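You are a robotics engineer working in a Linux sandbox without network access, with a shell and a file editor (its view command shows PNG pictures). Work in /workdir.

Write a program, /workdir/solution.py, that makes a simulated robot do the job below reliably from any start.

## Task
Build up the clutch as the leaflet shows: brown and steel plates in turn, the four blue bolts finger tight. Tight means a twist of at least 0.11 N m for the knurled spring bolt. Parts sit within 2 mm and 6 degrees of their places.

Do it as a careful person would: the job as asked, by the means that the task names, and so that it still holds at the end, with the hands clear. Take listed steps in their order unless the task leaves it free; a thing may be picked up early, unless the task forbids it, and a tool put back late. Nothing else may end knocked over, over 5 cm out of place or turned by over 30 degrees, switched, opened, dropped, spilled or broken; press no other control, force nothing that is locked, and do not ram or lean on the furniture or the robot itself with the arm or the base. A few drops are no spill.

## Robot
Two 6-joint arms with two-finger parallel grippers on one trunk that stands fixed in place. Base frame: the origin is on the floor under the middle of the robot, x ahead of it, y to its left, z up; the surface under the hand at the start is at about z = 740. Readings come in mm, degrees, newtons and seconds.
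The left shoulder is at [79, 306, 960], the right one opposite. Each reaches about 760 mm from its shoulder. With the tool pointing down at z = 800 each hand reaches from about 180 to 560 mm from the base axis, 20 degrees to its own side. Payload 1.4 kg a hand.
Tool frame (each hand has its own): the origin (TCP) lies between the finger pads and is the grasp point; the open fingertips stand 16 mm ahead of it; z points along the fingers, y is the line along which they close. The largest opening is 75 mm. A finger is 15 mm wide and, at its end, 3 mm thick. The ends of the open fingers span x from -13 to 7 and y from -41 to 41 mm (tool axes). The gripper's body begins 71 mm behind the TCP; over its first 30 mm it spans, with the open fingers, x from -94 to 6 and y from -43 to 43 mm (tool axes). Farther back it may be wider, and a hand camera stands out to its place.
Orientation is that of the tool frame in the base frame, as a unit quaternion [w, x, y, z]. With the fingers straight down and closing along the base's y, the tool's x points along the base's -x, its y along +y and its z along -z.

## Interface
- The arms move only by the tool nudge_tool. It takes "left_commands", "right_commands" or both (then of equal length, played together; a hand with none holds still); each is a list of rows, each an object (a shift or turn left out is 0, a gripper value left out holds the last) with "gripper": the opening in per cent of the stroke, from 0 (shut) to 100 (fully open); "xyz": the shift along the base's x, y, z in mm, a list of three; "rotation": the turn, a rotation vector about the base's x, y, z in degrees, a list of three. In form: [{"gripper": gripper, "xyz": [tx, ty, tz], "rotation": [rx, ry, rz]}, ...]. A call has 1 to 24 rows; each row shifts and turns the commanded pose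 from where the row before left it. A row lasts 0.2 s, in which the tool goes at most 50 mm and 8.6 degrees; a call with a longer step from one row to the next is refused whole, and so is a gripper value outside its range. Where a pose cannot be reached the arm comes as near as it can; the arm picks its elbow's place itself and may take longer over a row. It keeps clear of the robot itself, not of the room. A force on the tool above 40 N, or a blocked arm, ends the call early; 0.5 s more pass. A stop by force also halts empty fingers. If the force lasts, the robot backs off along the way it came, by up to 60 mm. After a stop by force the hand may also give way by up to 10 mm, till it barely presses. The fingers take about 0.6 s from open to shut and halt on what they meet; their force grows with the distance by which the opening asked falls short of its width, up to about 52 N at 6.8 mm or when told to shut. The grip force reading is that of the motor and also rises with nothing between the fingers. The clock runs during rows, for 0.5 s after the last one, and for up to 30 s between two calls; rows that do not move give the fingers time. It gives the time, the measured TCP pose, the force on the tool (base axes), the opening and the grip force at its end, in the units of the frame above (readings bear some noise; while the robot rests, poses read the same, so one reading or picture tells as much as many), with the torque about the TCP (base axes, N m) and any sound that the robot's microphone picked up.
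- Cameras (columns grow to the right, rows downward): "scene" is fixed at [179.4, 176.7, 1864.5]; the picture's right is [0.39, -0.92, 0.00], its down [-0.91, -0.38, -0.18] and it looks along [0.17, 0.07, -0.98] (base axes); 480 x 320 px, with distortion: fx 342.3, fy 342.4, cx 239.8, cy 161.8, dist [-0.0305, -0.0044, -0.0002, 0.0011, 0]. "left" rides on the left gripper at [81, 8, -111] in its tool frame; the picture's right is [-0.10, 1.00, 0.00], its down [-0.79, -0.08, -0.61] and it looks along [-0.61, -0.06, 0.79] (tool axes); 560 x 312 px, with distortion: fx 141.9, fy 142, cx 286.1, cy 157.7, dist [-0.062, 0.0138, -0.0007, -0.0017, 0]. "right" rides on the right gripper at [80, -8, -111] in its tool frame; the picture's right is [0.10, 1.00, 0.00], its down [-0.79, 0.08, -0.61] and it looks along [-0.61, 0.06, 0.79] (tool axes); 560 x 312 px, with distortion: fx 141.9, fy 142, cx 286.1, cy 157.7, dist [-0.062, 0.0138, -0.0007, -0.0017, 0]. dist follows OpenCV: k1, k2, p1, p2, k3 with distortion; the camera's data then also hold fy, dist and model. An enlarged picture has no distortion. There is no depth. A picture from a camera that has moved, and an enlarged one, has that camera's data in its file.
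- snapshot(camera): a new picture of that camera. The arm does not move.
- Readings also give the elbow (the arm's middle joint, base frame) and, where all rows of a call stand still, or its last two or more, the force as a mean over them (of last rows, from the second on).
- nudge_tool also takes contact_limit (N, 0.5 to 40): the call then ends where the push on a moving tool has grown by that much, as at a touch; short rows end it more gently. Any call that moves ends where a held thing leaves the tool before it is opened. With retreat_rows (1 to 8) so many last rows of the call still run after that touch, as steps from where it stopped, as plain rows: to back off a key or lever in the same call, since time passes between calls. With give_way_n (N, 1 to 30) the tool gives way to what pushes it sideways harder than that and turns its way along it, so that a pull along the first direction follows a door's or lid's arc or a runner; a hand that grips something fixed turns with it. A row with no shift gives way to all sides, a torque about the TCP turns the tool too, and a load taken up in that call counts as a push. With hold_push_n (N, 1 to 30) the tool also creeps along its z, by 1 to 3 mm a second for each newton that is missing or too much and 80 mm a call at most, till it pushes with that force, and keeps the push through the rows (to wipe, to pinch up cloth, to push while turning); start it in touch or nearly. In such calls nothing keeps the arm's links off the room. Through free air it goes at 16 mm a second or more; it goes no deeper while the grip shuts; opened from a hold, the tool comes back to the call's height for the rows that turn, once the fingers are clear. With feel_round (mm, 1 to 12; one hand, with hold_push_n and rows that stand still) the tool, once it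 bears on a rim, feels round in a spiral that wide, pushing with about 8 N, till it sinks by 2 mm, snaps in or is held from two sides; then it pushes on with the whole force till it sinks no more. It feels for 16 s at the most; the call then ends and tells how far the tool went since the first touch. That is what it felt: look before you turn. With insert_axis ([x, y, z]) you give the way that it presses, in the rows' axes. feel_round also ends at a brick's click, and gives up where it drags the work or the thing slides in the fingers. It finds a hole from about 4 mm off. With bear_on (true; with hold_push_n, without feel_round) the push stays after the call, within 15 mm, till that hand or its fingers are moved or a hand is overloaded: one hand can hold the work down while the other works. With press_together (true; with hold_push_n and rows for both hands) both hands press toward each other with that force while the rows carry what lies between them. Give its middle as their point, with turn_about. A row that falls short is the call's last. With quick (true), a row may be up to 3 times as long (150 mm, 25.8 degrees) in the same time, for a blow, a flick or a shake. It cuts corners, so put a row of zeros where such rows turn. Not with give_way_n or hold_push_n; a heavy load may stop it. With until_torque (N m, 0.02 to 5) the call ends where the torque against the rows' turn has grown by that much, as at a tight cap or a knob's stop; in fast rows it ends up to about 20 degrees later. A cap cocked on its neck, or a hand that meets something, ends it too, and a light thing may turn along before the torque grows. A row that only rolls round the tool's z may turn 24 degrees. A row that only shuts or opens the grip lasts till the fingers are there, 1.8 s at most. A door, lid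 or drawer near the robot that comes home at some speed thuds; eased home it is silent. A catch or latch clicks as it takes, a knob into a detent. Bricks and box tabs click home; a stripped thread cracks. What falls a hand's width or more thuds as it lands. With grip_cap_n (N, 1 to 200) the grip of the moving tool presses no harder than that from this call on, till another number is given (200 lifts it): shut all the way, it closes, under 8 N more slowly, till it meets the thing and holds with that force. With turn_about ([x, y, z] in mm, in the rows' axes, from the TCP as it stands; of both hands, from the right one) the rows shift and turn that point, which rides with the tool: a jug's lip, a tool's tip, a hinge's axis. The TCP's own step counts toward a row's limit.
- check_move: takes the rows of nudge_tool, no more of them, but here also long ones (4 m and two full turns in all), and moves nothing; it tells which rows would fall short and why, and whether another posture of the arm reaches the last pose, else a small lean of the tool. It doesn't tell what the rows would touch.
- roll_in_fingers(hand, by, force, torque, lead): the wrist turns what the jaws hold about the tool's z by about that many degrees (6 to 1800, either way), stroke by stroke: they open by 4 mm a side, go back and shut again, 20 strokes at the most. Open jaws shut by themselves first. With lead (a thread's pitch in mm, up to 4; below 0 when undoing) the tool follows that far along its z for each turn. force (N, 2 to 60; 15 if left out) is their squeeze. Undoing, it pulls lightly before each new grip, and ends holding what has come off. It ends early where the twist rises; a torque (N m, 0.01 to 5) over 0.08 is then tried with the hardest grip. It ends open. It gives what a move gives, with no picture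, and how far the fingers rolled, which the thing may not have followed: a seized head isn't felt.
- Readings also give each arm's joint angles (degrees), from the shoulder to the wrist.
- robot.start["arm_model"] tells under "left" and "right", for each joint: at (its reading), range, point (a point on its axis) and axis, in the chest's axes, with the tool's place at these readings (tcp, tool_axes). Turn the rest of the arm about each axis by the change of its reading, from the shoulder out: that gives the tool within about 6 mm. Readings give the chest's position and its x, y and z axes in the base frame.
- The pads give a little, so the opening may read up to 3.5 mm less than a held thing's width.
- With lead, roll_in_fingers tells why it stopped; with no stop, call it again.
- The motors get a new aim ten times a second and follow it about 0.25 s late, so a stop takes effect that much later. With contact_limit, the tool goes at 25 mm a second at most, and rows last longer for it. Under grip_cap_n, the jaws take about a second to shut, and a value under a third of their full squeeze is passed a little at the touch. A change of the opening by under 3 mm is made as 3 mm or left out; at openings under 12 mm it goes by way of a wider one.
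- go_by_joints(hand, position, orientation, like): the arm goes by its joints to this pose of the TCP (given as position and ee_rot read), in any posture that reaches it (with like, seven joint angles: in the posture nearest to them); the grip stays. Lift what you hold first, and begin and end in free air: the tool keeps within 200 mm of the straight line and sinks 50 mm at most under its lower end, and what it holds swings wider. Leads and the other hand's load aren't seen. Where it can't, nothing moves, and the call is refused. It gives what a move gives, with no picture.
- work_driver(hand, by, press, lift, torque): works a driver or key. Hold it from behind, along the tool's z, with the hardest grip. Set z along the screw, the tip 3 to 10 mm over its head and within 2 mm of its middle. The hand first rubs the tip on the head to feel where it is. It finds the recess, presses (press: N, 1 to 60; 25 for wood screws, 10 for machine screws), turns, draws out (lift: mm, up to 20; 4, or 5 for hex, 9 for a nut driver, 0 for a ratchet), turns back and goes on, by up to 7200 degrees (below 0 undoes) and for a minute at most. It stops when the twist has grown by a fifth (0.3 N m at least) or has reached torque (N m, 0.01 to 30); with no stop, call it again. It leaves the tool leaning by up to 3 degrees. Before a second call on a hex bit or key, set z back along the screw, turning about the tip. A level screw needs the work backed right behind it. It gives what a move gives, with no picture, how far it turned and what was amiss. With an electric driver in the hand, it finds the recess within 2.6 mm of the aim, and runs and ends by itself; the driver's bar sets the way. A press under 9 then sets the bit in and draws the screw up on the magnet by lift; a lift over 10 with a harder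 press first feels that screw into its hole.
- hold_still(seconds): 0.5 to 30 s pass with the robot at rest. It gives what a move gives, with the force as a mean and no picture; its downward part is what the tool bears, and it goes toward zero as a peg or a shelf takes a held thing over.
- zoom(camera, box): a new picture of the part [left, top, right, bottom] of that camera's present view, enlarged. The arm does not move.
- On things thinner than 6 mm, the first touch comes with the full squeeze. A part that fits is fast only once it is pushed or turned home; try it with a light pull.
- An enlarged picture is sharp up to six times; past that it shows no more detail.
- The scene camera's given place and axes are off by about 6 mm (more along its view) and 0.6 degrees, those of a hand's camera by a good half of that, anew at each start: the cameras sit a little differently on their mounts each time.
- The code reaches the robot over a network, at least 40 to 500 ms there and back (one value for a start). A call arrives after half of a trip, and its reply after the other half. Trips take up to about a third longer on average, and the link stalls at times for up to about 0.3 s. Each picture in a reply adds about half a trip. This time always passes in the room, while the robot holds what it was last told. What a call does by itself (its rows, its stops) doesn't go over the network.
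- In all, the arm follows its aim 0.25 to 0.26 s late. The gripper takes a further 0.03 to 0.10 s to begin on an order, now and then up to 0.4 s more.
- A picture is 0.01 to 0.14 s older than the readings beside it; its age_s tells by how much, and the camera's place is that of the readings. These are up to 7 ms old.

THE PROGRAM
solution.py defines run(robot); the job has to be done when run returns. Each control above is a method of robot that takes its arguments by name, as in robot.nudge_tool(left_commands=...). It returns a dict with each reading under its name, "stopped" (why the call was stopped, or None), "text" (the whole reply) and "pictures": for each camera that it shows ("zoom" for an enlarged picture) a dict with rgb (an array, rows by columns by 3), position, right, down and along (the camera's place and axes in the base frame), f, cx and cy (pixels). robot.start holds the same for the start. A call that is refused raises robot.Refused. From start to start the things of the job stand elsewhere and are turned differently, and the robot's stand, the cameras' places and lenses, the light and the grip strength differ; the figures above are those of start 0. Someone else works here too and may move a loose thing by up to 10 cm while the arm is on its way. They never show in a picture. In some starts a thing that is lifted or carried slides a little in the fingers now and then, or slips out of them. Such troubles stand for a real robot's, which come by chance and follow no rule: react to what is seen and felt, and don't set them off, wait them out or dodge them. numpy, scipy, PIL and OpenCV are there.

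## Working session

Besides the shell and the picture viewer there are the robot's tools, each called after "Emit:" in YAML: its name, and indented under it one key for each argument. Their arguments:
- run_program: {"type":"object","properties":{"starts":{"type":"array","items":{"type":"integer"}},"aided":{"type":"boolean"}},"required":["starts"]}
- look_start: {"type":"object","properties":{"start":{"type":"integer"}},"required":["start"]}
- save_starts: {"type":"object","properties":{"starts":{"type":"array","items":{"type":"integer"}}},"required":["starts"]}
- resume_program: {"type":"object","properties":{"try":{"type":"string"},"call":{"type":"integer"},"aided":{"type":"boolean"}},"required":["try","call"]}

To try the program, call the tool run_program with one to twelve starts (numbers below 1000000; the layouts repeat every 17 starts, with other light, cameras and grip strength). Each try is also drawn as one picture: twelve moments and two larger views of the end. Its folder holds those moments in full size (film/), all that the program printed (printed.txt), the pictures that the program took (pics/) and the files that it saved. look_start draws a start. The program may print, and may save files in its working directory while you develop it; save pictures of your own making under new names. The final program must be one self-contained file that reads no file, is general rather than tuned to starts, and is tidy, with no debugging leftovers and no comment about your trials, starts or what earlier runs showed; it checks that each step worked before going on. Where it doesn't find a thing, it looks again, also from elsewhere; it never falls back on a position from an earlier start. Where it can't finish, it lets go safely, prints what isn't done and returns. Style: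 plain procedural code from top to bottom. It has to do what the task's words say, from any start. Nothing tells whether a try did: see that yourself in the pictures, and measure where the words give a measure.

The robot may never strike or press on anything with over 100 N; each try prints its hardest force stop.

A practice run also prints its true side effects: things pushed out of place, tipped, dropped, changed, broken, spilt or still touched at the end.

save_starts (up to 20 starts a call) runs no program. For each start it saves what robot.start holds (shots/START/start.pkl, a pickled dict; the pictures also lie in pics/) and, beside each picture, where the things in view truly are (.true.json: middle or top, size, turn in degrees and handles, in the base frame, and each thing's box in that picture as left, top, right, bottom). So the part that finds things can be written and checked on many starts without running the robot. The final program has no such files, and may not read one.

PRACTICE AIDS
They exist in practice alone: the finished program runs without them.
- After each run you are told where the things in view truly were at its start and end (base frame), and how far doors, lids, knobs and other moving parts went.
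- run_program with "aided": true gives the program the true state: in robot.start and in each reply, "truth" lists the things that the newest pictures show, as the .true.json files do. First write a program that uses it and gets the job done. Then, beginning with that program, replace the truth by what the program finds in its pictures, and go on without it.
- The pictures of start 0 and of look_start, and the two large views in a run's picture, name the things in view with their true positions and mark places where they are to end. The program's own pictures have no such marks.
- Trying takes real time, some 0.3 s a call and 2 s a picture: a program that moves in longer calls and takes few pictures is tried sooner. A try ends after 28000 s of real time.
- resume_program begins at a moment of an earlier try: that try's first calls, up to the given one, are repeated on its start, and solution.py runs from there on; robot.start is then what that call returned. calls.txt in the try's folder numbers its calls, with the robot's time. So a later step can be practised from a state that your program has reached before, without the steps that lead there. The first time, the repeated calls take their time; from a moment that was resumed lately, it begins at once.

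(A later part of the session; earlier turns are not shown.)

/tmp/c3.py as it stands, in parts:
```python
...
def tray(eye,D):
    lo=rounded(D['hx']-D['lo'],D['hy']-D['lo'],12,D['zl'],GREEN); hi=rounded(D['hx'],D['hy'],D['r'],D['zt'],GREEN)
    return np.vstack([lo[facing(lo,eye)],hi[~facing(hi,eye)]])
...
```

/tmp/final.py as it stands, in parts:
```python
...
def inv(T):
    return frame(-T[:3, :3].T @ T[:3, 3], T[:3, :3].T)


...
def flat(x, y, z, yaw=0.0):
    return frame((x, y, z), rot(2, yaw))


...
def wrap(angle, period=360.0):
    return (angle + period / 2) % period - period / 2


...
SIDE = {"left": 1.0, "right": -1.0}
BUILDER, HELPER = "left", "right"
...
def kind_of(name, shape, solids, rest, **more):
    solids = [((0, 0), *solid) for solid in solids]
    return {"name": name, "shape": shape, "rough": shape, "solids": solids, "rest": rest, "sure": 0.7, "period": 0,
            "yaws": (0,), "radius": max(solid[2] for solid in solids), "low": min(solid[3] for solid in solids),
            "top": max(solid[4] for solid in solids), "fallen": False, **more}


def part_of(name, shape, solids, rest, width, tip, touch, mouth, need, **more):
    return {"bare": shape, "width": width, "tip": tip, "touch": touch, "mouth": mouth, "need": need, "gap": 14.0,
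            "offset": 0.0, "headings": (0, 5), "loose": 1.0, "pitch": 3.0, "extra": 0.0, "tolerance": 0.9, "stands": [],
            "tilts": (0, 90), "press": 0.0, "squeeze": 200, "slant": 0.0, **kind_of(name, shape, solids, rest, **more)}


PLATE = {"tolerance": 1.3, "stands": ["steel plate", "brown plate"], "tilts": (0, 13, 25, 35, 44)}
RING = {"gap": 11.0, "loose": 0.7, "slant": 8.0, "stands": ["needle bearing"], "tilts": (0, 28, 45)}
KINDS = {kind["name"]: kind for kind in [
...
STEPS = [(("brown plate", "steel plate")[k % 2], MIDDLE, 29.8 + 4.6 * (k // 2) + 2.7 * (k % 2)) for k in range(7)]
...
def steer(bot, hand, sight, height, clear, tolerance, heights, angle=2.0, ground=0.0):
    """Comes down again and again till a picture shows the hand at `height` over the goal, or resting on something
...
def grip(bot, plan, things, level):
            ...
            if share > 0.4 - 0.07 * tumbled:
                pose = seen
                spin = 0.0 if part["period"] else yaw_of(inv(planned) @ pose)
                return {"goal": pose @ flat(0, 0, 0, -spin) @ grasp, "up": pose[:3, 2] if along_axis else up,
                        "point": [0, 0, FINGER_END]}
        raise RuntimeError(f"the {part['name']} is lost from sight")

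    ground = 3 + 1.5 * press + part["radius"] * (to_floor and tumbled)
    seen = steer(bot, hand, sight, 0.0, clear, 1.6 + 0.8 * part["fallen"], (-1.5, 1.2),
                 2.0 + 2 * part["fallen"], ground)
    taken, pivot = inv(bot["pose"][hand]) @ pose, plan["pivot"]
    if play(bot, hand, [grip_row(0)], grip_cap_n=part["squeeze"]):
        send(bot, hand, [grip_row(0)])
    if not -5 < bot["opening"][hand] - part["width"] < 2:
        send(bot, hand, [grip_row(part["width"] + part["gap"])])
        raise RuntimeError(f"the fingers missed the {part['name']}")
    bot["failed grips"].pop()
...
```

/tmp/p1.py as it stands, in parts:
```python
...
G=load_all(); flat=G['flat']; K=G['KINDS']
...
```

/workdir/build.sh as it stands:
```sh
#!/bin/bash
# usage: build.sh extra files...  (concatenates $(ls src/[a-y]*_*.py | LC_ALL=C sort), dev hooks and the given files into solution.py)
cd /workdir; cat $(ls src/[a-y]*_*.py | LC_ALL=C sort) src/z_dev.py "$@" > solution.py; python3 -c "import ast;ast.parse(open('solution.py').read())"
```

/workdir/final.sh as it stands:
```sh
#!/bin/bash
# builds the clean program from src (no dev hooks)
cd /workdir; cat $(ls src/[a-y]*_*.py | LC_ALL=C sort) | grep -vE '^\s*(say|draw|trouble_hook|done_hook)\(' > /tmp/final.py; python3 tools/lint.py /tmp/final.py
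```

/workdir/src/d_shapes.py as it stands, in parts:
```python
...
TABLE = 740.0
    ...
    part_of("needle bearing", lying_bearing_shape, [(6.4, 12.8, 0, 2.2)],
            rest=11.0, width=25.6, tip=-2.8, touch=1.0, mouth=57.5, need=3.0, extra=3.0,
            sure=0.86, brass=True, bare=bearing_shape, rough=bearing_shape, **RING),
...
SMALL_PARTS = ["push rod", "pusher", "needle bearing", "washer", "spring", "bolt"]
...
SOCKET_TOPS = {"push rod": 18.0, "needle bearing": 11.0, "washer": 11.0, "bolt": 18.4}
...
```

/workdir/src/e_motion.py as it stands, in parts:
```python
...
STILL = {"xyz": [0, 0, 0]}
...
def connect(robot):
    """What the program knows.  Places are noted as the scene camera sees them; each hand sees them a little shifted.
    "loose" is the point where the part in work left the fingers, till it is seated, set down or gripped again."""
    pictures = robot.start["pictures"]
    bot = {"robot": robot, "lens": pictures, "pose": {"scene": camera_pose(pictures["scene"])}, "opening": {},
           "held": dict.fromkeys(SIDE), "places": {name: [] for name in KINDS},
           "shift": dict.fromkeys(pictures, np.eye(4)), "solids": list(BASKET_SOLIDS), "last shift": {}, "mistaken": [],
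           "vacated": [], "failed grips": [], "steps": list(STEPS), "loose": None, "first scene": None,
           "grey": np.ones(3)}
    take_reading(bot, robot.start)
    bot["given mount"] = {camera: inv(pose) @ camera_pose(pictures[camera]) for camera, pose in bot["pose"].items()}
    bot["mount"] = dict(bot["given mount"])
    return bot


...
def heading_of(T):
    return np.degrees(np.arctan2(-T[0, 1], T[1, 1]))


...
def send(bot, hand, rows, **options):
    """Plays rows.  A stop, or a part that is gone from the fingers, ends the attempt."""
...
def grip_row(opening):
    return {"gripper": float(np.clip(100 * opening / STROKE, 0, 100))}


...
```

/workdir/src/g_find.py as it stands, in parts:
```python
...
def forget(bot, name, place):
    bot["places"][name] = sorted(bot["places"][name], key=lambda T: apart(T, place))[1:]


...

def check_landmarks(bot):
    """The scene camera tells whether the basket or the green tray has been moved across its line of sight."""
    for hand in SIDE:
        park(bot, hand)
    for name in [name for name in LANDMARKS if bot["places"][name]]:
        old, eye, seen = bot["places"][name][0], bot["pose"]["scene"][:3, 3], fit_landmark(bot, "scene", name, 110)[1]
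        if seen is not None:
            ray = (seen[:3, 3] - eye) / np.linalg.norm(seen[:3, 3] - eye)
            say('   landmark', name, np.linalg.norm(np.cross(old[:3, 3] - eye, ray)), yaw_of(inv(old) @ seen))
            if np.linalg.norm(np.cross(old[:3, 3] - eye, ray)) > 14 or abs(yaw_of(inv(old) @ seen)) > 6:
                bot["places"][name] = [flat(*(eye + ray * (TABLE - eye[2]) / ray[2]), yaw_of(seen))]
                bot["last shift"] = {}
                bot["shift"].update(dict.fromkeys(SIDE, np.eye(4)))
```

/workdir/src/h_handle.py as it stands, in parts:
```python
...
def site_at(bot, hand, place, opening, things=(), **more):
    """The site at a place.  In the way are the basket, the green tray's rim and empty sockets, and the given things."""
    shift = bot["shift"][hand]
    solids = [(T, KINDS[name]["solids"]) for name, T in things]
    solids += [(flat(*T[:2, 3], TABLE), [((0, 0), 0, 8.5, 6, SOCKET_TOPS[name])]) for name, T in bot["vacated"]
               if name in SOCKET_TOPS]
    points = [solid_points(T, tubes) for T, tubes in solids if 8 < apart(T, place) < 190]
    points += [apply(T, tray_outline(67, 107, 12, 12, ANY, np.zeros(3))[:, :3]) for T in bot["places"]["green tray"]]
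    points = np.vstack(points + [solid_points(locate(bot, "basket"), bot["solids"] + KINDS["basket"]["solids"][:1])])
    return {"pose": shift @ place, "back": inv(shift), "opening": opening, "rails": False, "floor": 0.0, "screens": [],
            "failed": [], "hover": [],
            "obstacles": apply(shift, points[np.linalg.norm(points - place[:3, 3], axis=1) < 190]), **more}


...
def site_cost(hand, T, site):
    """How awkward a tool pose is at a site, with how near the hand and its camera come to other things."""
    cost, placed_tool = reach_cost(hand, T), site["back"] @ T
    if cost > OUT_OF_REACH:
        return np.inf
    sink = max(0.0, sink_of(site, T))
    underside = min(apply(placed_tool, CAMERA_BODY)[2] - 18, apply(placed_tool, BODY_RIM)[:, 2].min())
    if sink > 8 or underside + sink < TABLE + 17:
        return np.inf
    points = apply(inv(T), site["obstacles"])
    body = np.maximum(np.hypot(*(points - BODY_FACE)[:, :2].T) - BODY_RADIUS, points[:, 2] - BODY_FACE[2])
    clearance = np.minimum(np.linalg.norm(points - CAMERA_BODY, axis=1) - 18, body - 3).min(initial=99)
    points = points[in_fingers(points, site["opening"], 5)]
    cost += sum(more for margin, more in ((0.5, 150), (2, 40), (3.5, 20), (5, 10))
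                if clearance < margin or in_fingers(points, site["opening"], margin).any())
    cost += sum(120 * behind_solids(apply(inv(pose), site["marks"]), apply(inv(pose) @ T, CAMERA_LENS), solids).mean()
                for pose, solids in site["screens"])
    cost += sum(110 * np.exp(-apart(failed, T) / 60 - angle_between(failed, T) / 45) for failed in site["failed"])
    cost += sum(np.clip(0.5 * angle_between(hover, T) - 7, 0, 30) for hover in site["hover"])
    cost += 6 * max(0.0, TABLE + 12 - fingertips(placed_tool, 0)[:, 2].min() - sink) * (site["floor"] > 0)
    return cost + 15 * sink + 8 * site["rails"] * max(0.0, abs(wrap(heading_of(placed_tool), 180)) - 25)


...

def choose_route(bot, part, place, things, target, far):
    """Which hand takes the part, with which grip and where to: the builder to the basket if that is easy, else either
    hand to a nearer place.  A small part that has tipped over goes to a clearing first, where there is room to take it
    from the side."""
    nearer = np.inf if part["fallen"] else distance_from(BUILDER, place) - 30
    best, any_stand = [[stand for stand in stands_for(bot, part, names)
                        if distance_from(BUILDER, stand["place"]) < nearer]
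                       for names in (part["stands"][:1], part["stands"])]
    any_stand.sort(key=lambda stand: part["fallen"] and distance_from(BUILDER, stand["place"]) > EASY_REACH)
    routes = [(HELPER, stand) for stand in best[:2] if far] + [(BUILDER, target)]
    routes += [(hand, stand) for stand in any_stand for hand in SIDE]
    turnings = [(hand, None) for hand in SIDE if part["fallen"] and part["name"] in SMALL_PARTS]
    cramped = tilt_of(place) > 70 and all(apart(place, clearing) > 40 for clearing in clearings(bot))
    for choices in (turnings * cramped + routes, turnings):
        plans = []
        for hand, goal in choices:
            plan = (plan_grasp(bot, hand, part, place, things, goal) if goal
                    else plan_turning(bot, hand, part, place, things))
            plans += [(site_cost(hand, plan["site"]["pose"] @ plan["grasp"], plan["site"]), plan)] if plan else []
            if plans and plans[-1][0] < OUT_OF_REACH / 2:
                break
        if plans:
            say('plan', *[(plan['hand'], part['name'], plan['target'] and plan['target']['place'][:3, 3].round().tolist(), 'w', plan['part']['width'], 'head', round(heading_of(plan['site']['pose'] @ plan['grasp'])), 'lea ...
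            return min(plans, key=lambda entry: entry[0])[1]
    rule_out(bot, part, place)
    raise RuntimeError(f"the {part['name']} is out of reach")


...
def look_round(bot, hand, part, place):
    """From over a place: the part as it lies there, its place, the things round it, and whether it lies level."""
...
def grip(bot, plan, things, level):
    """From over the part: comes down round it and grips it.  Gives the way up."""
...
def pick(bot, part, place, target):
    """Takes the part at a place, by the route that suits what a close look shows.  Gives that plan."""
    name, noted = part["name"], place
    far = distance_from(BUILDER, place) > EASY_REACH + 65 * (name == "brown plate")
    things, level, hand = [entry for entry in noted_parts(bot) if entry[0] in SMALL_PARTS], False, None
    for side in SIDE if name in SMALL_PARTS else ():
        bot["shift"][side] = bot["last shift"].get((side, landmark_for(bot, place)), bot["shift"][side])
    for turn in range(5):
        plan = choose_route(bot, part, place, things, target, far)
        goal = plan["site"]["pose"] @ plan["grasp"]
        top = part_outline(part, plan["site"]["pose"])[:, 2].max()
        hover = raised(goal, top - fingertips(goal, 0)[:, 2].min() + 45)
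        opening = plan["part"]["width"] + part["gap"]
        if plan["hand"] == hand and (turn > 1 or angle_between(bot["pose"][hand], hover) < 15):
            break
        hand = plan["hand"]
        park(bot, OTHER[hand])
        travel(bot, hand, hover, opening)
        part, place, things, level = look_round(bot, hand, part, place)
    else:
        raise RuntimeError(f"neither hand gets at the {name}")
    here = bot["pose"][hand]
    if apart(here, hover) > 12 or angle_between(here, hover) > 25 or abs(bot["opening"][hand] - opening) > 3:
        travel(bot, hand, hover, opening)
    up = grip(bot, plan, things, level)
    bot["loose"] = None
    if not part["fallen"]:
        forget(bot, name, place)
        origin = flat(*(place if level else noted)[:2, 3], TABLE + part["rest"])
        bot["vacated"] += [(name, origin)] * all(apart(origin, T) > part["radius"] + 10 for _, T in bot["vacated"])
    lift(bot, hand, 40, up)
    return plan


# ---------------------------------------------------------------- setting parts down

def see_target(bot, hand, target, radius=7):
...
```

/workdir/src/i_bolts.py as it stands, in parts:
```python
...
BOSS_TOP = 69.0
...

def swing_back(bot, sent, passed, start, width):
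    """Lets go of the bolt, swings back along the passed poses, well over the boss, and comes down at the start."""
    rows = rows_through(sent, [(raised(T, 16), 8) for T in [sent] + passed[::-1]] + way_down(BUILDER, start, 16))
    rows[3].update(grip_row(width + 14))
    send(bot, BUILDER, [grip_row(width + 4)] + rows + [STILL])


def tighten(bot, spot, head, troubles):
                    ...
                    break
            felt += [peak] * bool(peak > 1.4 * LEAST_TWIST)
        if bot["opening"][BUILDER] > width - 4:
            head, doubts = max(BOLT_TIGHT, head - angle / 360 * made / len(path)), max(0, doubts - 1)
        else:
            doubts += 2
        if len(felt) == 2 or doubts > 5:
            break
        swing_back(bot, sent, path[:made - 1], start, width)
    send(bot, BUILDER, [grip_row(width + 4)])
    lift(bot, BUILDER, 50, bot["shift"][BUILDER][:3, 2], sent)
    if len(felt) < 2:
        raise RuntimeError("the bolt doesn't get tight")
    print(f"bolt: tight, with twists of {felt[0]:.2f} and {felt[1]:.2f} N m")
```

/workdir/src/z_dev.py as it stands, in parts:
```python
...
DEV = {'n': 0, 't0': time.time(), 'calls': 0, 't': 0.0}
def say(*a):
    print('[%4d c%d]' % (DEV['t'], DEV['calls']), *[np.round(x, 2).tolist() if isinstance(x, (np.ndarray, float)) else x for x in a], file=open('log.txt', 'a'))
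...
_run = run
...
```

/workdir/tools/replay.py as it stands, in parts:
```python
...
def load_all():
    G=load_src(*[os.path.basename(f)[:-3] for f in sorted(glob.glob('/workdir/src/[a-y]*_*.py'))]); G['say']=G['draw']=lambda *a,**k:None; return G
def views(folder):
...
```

```bash
cd /workdir && ./build.sh && (python3 /tmp/p1.py 0 1 2 3 4 10 14 > /tmp/before1.txt &  python3 /tmp/p1.py 16 9 15 12 7 13 5 > /tmp/before2.txt; wait) ; python3 - <<'E'
def sub(f,a,b,n=1):
    p='/workdir/src/'+f; s=open(p).read(); assert s.count(a)==n,(f,a,s.count(a)); open(p,'w').write(s.replace(a,b))
sub('d_shapes.py','width=25.6, tip=-2.8','width=25.6, tip=-3.6',2)
sub('h_handle.py','''    return cost + 15 * sink + 8 * site["rails"] * max(0.0, abs(wrap(heading_of(placed_tool), 180)) - 25)
''','''    askew = site["rails"] * abs(wrap(heading_of(placed_tool), 180))
    return cost + 15 * sink + 8 * max(0.0, askew - 25) + 12 * max(0.0, askew - 35)
''')
sub('h_handle.py','''    solids += [(flat(*T[:2, 3], TABLE), [((0, 0), 0, 8.5, 6, SOCKET_TOPS[name])]) for name, T in bot["vacated"]
               if name in SOCKET_TOPS]
''','''    solids += [(flat(*T[:2, 3], TABLE), [((0, 0), 0, 8.5, 6, SOCKET_TOPS[name])]) for name, T in bot["sockets"]]
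''')
sub('h_handle.py','''def choose_route(bot, part, place, things, target, far):''','''def choose_route(bot, part, place, things, target, far, favoured=None):''')
sub('h_handle.py','''    from the side."""
    nearer =''','''    from the side.  A favoured hand gets the part if it can take it at all."""
    nearer =''')
sub('h_handle.py','''    for choices in (turnings * cramped + routes, turnings):
''','''    routes = turnings * cramped + routes
    for choices in ([route for route in routes if route[0] == favoured], routes, turnings):
''')
sub('h_handle.py','''    for turn in range(5):
        plan = choose_route(bot, part, place, things, target, far)
''','''    for turn in range(5):
        plan = choose_route(bot, part, place, things, target, far, hand if len(looked) == len(SIDE) else None)
''')
sub('h_handle.py','''    name, noted = part["name"], place
''','''    name, noted, looked = part["name"], place, set()
''')
sub('h_handle.py','''        part, place, things, level = look_round(bot, hand, part, place)
''','''        part, place, things, level = look_round(bot, hand, part, place)
        looked.add(hand)
''')
sub('h_handle.py','''    up = grip(bot, plan, things, level)
    bot["loose"] = None
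    if not part["fallen"]:
        forget(bot, name, place)
        origin = flat(*(place if level else noted)[:2, 3], TABLE + part["rest"])
''','''    origin = flat(*(place if level else noted)[:2, 3], TABLE + part["rest"])
    if name in SOCKET_TOPS and not part["fallen"]:
        bot["sockets"].append((name, origin))
    up = grip(bot, plan, things, level)
    bot["loose"] = None
    if not part["fallen"]:
        forget(bot, name, place)
''')
sub('e_motion.py','''           "grey": np.ones(3)}''','''           "sockets": [], "grey": np.ones(3)}''')
sub('g_find.py','''def check_landmarks(bot):''','''def carry_along(bot, old, new):
    """Moves what was noted on the green tray along with the tray."""
    def moved(T):
        return new @ inv(old) @ T if (np.abs((inv(old) @ T)[:2, 3]) < (70, 110)).all() else T

    for notes in ("vacated", "sockets"):
        bot[notes] = [(name, moved(T)) for name, T in bot[notes]]
    for name in SMALL_PARTS:
        bot["places"][name] = [moved(T) for T in bot["places"][name]]


def check_landmarks(bot):''')
sub('g_find.py','''                bot["last shift"] = {}
''','''                if name == "green tray":
                    carry_along(bot, old, bot["places"][name][0])
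                bot["last shift"] = {}
''')
sub('i_bolts.py','''def swing_back(bot, sent, passed, start, width):
    """Lets go of the bolt, swings back along the passed poses, well over the boss, and comes down at the start."""
''','''def swing_back(bot, sent, passed, start, width, head):
    """Lets go of the bolt, swings back along the passed poses, well over the boss, and comes down at the start.
    A bolt that still stands high could be brushed out of its post, and there the fingers have room to open wide."""
''')
sub('i_bolts.py','''    send(bot, BUILDER, [grip_row(width + 4)] + rows + [STILL])''','''    send(bot, BUILDER, [grip_row(width + (14 if head > BOSS_TOP + 2 else 4))] + rows + [STILL])''')
sub('i_bolts.py','''swing_back(bot, sent, path[:made - 1], start, width)''','''swing_back(bot, sent, path[:made - 1], start, width, head)''')
s=open('/tmp/p1.py').read()
s=s.replace("'vacated':[],","'vacated':[],'sockets':[],").replace("bot['vacated'].append((name,bot['places'][name].pop(0)))","bot['vacated'].append((name,bot['places'][name].pop(0))); bot['sockets']+=bot['vacated'][-1:]*(name in G['SOCKET_TOPS'])")
open('/tmp/p1.py','w').write(s)
E
./final.sh; ./build.sh && (python3 /tmp/p1.py 0 1 2 3 4 10 14 > /tmp/after1.txt &  python3 /tmp/p1.py 16 9 15 12 7 13 5 > /tmp/after2.txt; wait); python3 - <<'E'
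for k in '12':
    for a,b in zip(open('/tmp/before%s.txt'%k),open('/tmp/after%s.txt'%k)):
        a,b=a.split(),b.split(); print(a[0],[(x,y) for x,y in zip(a[2:],b[2:]) if x!=y], [x for x in b[2:] if x[:3] in('ste','pre')])
E
```

```text
unused globals []
unused local brown_shape {'eye'}
unused local rough_brown_shape {'eye'}
unused local steel_shape {'eye'}
line 1247 moved missing a required argument: 'T'
line 1245 moved missing a required argument: 'T'
longest line 120 lines 2408
0 [('nee:12/96/138', 'nee:12/104/146'), ('was:12/98/140', 'was:16/102/148')] ['ste:8/13/25', 'ste:8/22/35', 'ste:12/7/24', 'pre:36/1/87']
1 [('was:12/81/131', 'was:16/86/144')] ['ste:12/22/38', 'ste:24/18/47', 'ste:32/45/83', 'pre:48/14/94']
2 [('nee:36/8/95', 'nee:40/12/111'), ('was:40/19/106', 'was:36/18/135')] ['ste:36/35/72', 'steR>:28/5/33', 'steR>:8/3/12', 'preR>:20/6/41']
3 [('was:12/42/90', 'was:12/43/126')] ['ste:8/22/44', 'ste:32/25/66', 'ste:36/132/177', 'preR>:8/1/15']
4 [('nee:48/8/145', 'nee:48/8/168')] ['ste:48/44/93', 'steR>:8/8/19', 'steR>:36/5/46', 'preR>:36/7/63']
10 [('ste:40/180/220', 'steR>:8/9/26'), ('nee:16/81/139', 'nee:16/81/142'), ('was:16/71/128', 'was:16/71/132')] ['ste:16/29/45', 'ste:28/29/57', 'steR>:8/9/26', 'preR>:8/1/14']
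14 [('nee:36/17/96', 'nee:40/31/114'), ('was:40/31/113', 'was:36/37/143')] ['ste:36/43/90', 'steR>:12/2/22', 'steR>:8/3/15', 'preR>:20/16/38']
16 [('nee:48/10/117', 'nee:48/10/127'), ('was:48/17/134', 'was:48/23/162')] ['ste:48/68/130', 'steR>:36/0/42', 'steR>:8/0/13', 'preR>:32/8/63']
9 [('was:40/6/89', 'was:28/10/115')] ['ste:28/24/55', 'ste:44/47/96', 'ste:44/18/67', 'preR>:28/15/47']
15 [('nee:32/0/87', 'nee:32/6/92'), ('was:40/9/100', 'was:32/12/128')] ['ste:32/30/65', 'steR>:28/0/35', 'steR>:8/8/20', 'preR>:28/19/47']
12 [('nee:12/33/93', 'nee:16/74/120'), ('was:12/31/92', 'was:16/71/117')] ['ste:12/25/50', 'ste:32/25/70', 'ste:36/132/181', 'preR>:8/1/15']
7 [('nee:24/8/74', 'nee:24/13/79'), ('was:24/14/80', 'was:24/18/84')] ['ste:20/27/52', 'ste:44/26/78', 'steR>:8/8/22', 'preR>:8/1/19']
13 [('nee:32/16/84', 'nee:28/26/89'), ('was:28/20/83', 'was:24/28/96')] ['ste:36/43/95', 'steR>:12/2/22', 'steR>:8/3/15', 'preR>:12/2/25']
5 [('was:8/82/131', 'was:16/89/148')] ['ste:8/16/28', 'ste:16/13/33', 'ste:16/31/50', 'preR>:12/2/21']
```

```bash
cd /workdir && python3 - <<'E'
def sub(f,a,b,n=1):
    p='/workdir/src/'+f; s=open(p).read(); assert s.count(a)==n,(f,a,s.count(a)); open(p,'w').write(s.replace(a,b))
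sub('d_shapes.py','width=25.6, tip=-3.6','width=25.6, tip=-2.8',2)
sub('d_shapes.py','''            "tilts": (0, 90), "press": 0.0, "squeeze": 200, "slant": 0.0, **kind_of(name, shape, solids, rest, **more)}''',
'''            "tilts": (0, 90), "press": 0.0, "squeeze": 200, "slant": 0.0, "deeper": 0.0,
            **kind_of(name, shape, solids, rest, **more)}''')
sub('d_shapes.py','''"slant": 8.0, "stands"''','''"slant": 8.0, "deeper": 0.6, "stands"''')
sub('h_handle.py','''steer(bot, hand, sight, 0.0, clear, 1.6''','''steer(bot, hand, sight, -part["deeper"], clear, 1.6''')
sub('g_find.py','def moved(T):','def carried(T):')
sub('g_find.py','(name, moved(T))','(name, carried(T))')
sub('g_find.py','[moved(T) for T in bot["places"][name]]','[carried(T) for T in bot["places"][name]]')
E
sed -n 226,240p src/d_shapes.py
cat > /tmp/run42.py <<'E'

DEV['limit'] = 2280
_done = done_hook
def done_hook(bot, name, spot):
    _done(bot, name, spot)
    if len(STEPS) - len(bot['steps']) >= DEV['stop']: raise TimeoutError('done')
def run(robot):
    t = robot.start.get('truth') or []; t = t['things'] if isinstance(t, dict) else t
    b = [x['centre'][:2] for x in t if 'basket' in x['name']]
    DEV['stop'] = 99
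    if b and min(np.hypot(b[0][0] - x, b[0][1] - y) for x, y in [(499, 291), (501, 162), (548, 131), (586, 148), (598, 156)]) < 4:
        STEPS[:] = STEPS[-4:] + STEPS[:-4]; DEV['stop'] = 4; say('BOLTS FIRST')
    try: _run(robot)
    except TimeoutError: say('LIMIT')
    except Exception: say('CRASH', traceback.format_exc())
    raise SystemError('partial test, ended on purpose')
E
./final.sh; ./build.sh; (timeout 100 python3 /tmp/mock.py 16 2>&1 | grep -v "mock\|stroke\|tight, with" | tail -3) & (timeout 100 python3 /tmp/mock.py 10 2>&1 | grep -v "mock\|stroke\|tight, with" | tail -3); wait; ./build.sh /tmp/run42.py; diff old/solution_D.py /tmp/final.py
```

```text
#   solids              the tubes that it is made of: inner and outer radius, lower and upper end
#   rest                its height over the table as it is laid out
#   sure                how much of its outline has to show
#   yaws, tilts         the turns that a search tries, and how it may lie after a fall
#   width, gap          its width between the fingers, and how much wider they open on the way in
#   offset, tip, touch  the grip's distance from the axis, and the heights of the fingertips and of the pads' contact
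#   headings, period    the hand's turns against the part (first, step), and the period of its turn in the basket
#   loose, pitch        how far it may shift and pivot as it is gripped
#   mouth, need, extra  its height where it first meets its guide, how far below that it is surely guided, and how much
#                       farther it is lowered
#   tolerance, slant    the miss and the tilt that its guide forgives
#   stands              the parts on whose places it can be set down

def kind_of(name, shape, solids, rest, **more):
    solids = [((0, 0), *solid) for solid in solids]
unused globals []
unused local brown_shape {'eye'}
unused local rough_brown_shape {'eye'}
unused local steel_shape {'eye'}
longest line 120 lines 2409
lay left 166.69253012621846 2 [478.5        349.2791941  760.26110311] 90 -35 87.0000847231011 3.5204475967257167
The clutch is built up and its four bolts are tight.
16 725 13.81935167312622
lay left 285.5787931239792 2 [302.5        447.7791941  760.26110311] 90 -35 58.99999615121632 -8.905227009785563
The clutch is built up and its four bolts are tight.
10 672 26.119821071624756
650c650,651
<             "tilts": (0, 90), "press": 0.0, "squeeze": 200, "slant": 0.0, **kind_of(name, shape, solids, rest, **more)}
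---
>             "tilts": (0, 90), "press": 0.0, "squeeze": 200, "slant": 0.0, "deeper": 0.0,
>             **kind_of(name, shape, solids, rest, **more)}
654c655
< RING = {"gap": 11.0, "loose": 0.7, "slant": 8.0, "stands": ["needle bearing"], "tilts": (0, 28, 45)}
---
> RING = {"gap": 11.0, "loose": 0.7, "slant": 8.0, "deeper": 0.6, "stands": ["needle bearing"], "tilts": (0, 28, 45)}
732c733
<            "grey": np.ones(3)}
---
>            "sockets": [], "grey": np.ones(3)}
1238a1240,1250
> def carry_along(bot, old, new):
>     """Moves what was noted on the green tray along with the tray."""
>     def carried(T):
>         return new @ inv(old) @ T if (np.abs((inv(old) @ T)[:2, 3]) < (70, 110)).all() else T
> 
>     for notes in ("vacated", "sockets"):
>         bot[notes] = [(name, carried(T)) for name, T in bot[notes]]
>     for name in SMALL_PARTS:
>         bot["places"][name] = [carried(T) for T in bot["places"][name]]
> 
> 
1248a1261,1262
>                 if name == "green tray":
>                     carry_along(bot, old, bot["places"][name][0])
1463,1464c1477
<     solids += [(flat(*T[:2, 3], TABLE), [((0, 0), 0, 8.5, 6, SOCKET_TOPS[name])]) for name, T in bot["vacated"]
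<                if name in SOCKET_TOPS]
---
>     solids += [(flat(*T[:2, 3], TABLE), [((0, 0), 0, 8.5, 6, SOCKET_TOPS[name])]) for name, T in bot["sockets"]]
1530c1543,1544
<     return cost + 15 * sink + 8 * site["rails"] * max(0.0, abs(wrap(heading_of(placed_tool), 180)) - 25)
---
>     askew = site["rails"] * abs(wrap(heading_of(placed_tool), 180))
>     return cost + 15 * sink + 8 * max(0.0, askew - 25) + 12 * max(0.0, askew - 35)
1643c1657
< def choose_route(bot, part, place, things, target, far):
---
> def choose_route(bot, part, place, things, target, far, favoured=None):
1646c1660
<     from the side."""
---
>     from the side.  A favoured hand gets the part if it can take it at all."""
1656c1670,1671
<     for choices in (turnings * cramped + routes, turnings):
---
>     routes = turnings * cramped + routes
>     for choices in ([route for route in routes if route[0] == favoured], routes, turnings):
1808c1823
<     seen = steer(bot, hand, sight, 0.0, clear, 1.6 + 0.8 * part["fallen"], (-1.5, 1.2),
---
>     seen = steer(bot, hand, sight, -part["deeper"], clear, 1.6 + 0.8 * part["fallen"], (-1.5, 1.2),
1826c1841
<     name, noted = part["name"], place
---
>     name, noted, looked = part["name"], place, set()
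1832c1847
<         plan = choose_route(bot, part, place, things, target, far)
---
>         plan = choose_route(bot, part, place, things, target, far, hand if len(looked) == len(SIDE) else None)
1842a1858
>         looked.add(hand)
1847a1864,1866
>     origin = flat(*(place if level else noted)[:2, 3], TABLE + part["rest"])
>     if name in SOCKET_TOPS and not part["fallen"]:
>         bot["sockets"].append((name, origin))
1852d1870
<         origin = flat(*(place if level else noted)[:2, 3], TABLE + part["rest"])
2232,2233c2250,2252
< def swing_back(bot, sent, passed, start, width):
<     """Lets go of the bolt, swings back along the passed poses, well over the boss, and comes down at the start."""
---
> def swing_back(bot, sent, passed, start, width, head):
>     """Lets go of the bolt, swings back along the passed poses, well over the boss, and comes down at the start.
>     A bolt that still stands high could be brushed out of its post, and there the fingers have room to open wide."""
2236c2255
<     send(bot, BUILDER, [grip_row(width + 4)] + rows + [STILL])
---
>     send(bot, BUILDER, [grip_row(width + (14 if head > BOSS_TOP + 2 else 4))] + rows + [STILL])
2279c2298
<         swing_back(bot, sent, path[:made - 1], start, width)
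---
>         swing_back(bot, sent, path[:made - 1], start, width, head)
```

```bash
cd /workdir && python3 - <<'E'
p='/workdir/src/d_shapes.py'; s=open(p).read()
a="#   headings, period "
assert s.count(a)==1
s=s.replace(a,"#   deeper              how far under that grip the hand aims, lest it catch a thin part by the very tips\n"+a)
open(p,'w').write(s)
E
./final.sh && cp /tmp/final.py old/solution_E.py && rm -rf old/src_E && cp -r src old/src_E && ./build.sh /tmp/run42.py && tail -5 solution.py
```

```text
unused globals []
unused local brown_shape {'eye'}
unused local rough_brown_shape {'eye'}
unused local steel_shape {'eye'}
longest line 120 lines 2410
        STEPS[:] = STEPS[-4:] + STEPS[:-4]; DEV['stop'] = 4; say('BOLTS FIRST')
    try: _run(robot)
    except TimeoutError: say('LIMIT')
    except Exception: say('CRASH', traceback.format_exc())
    raise SystemError('partial test, ended on purpose')
```

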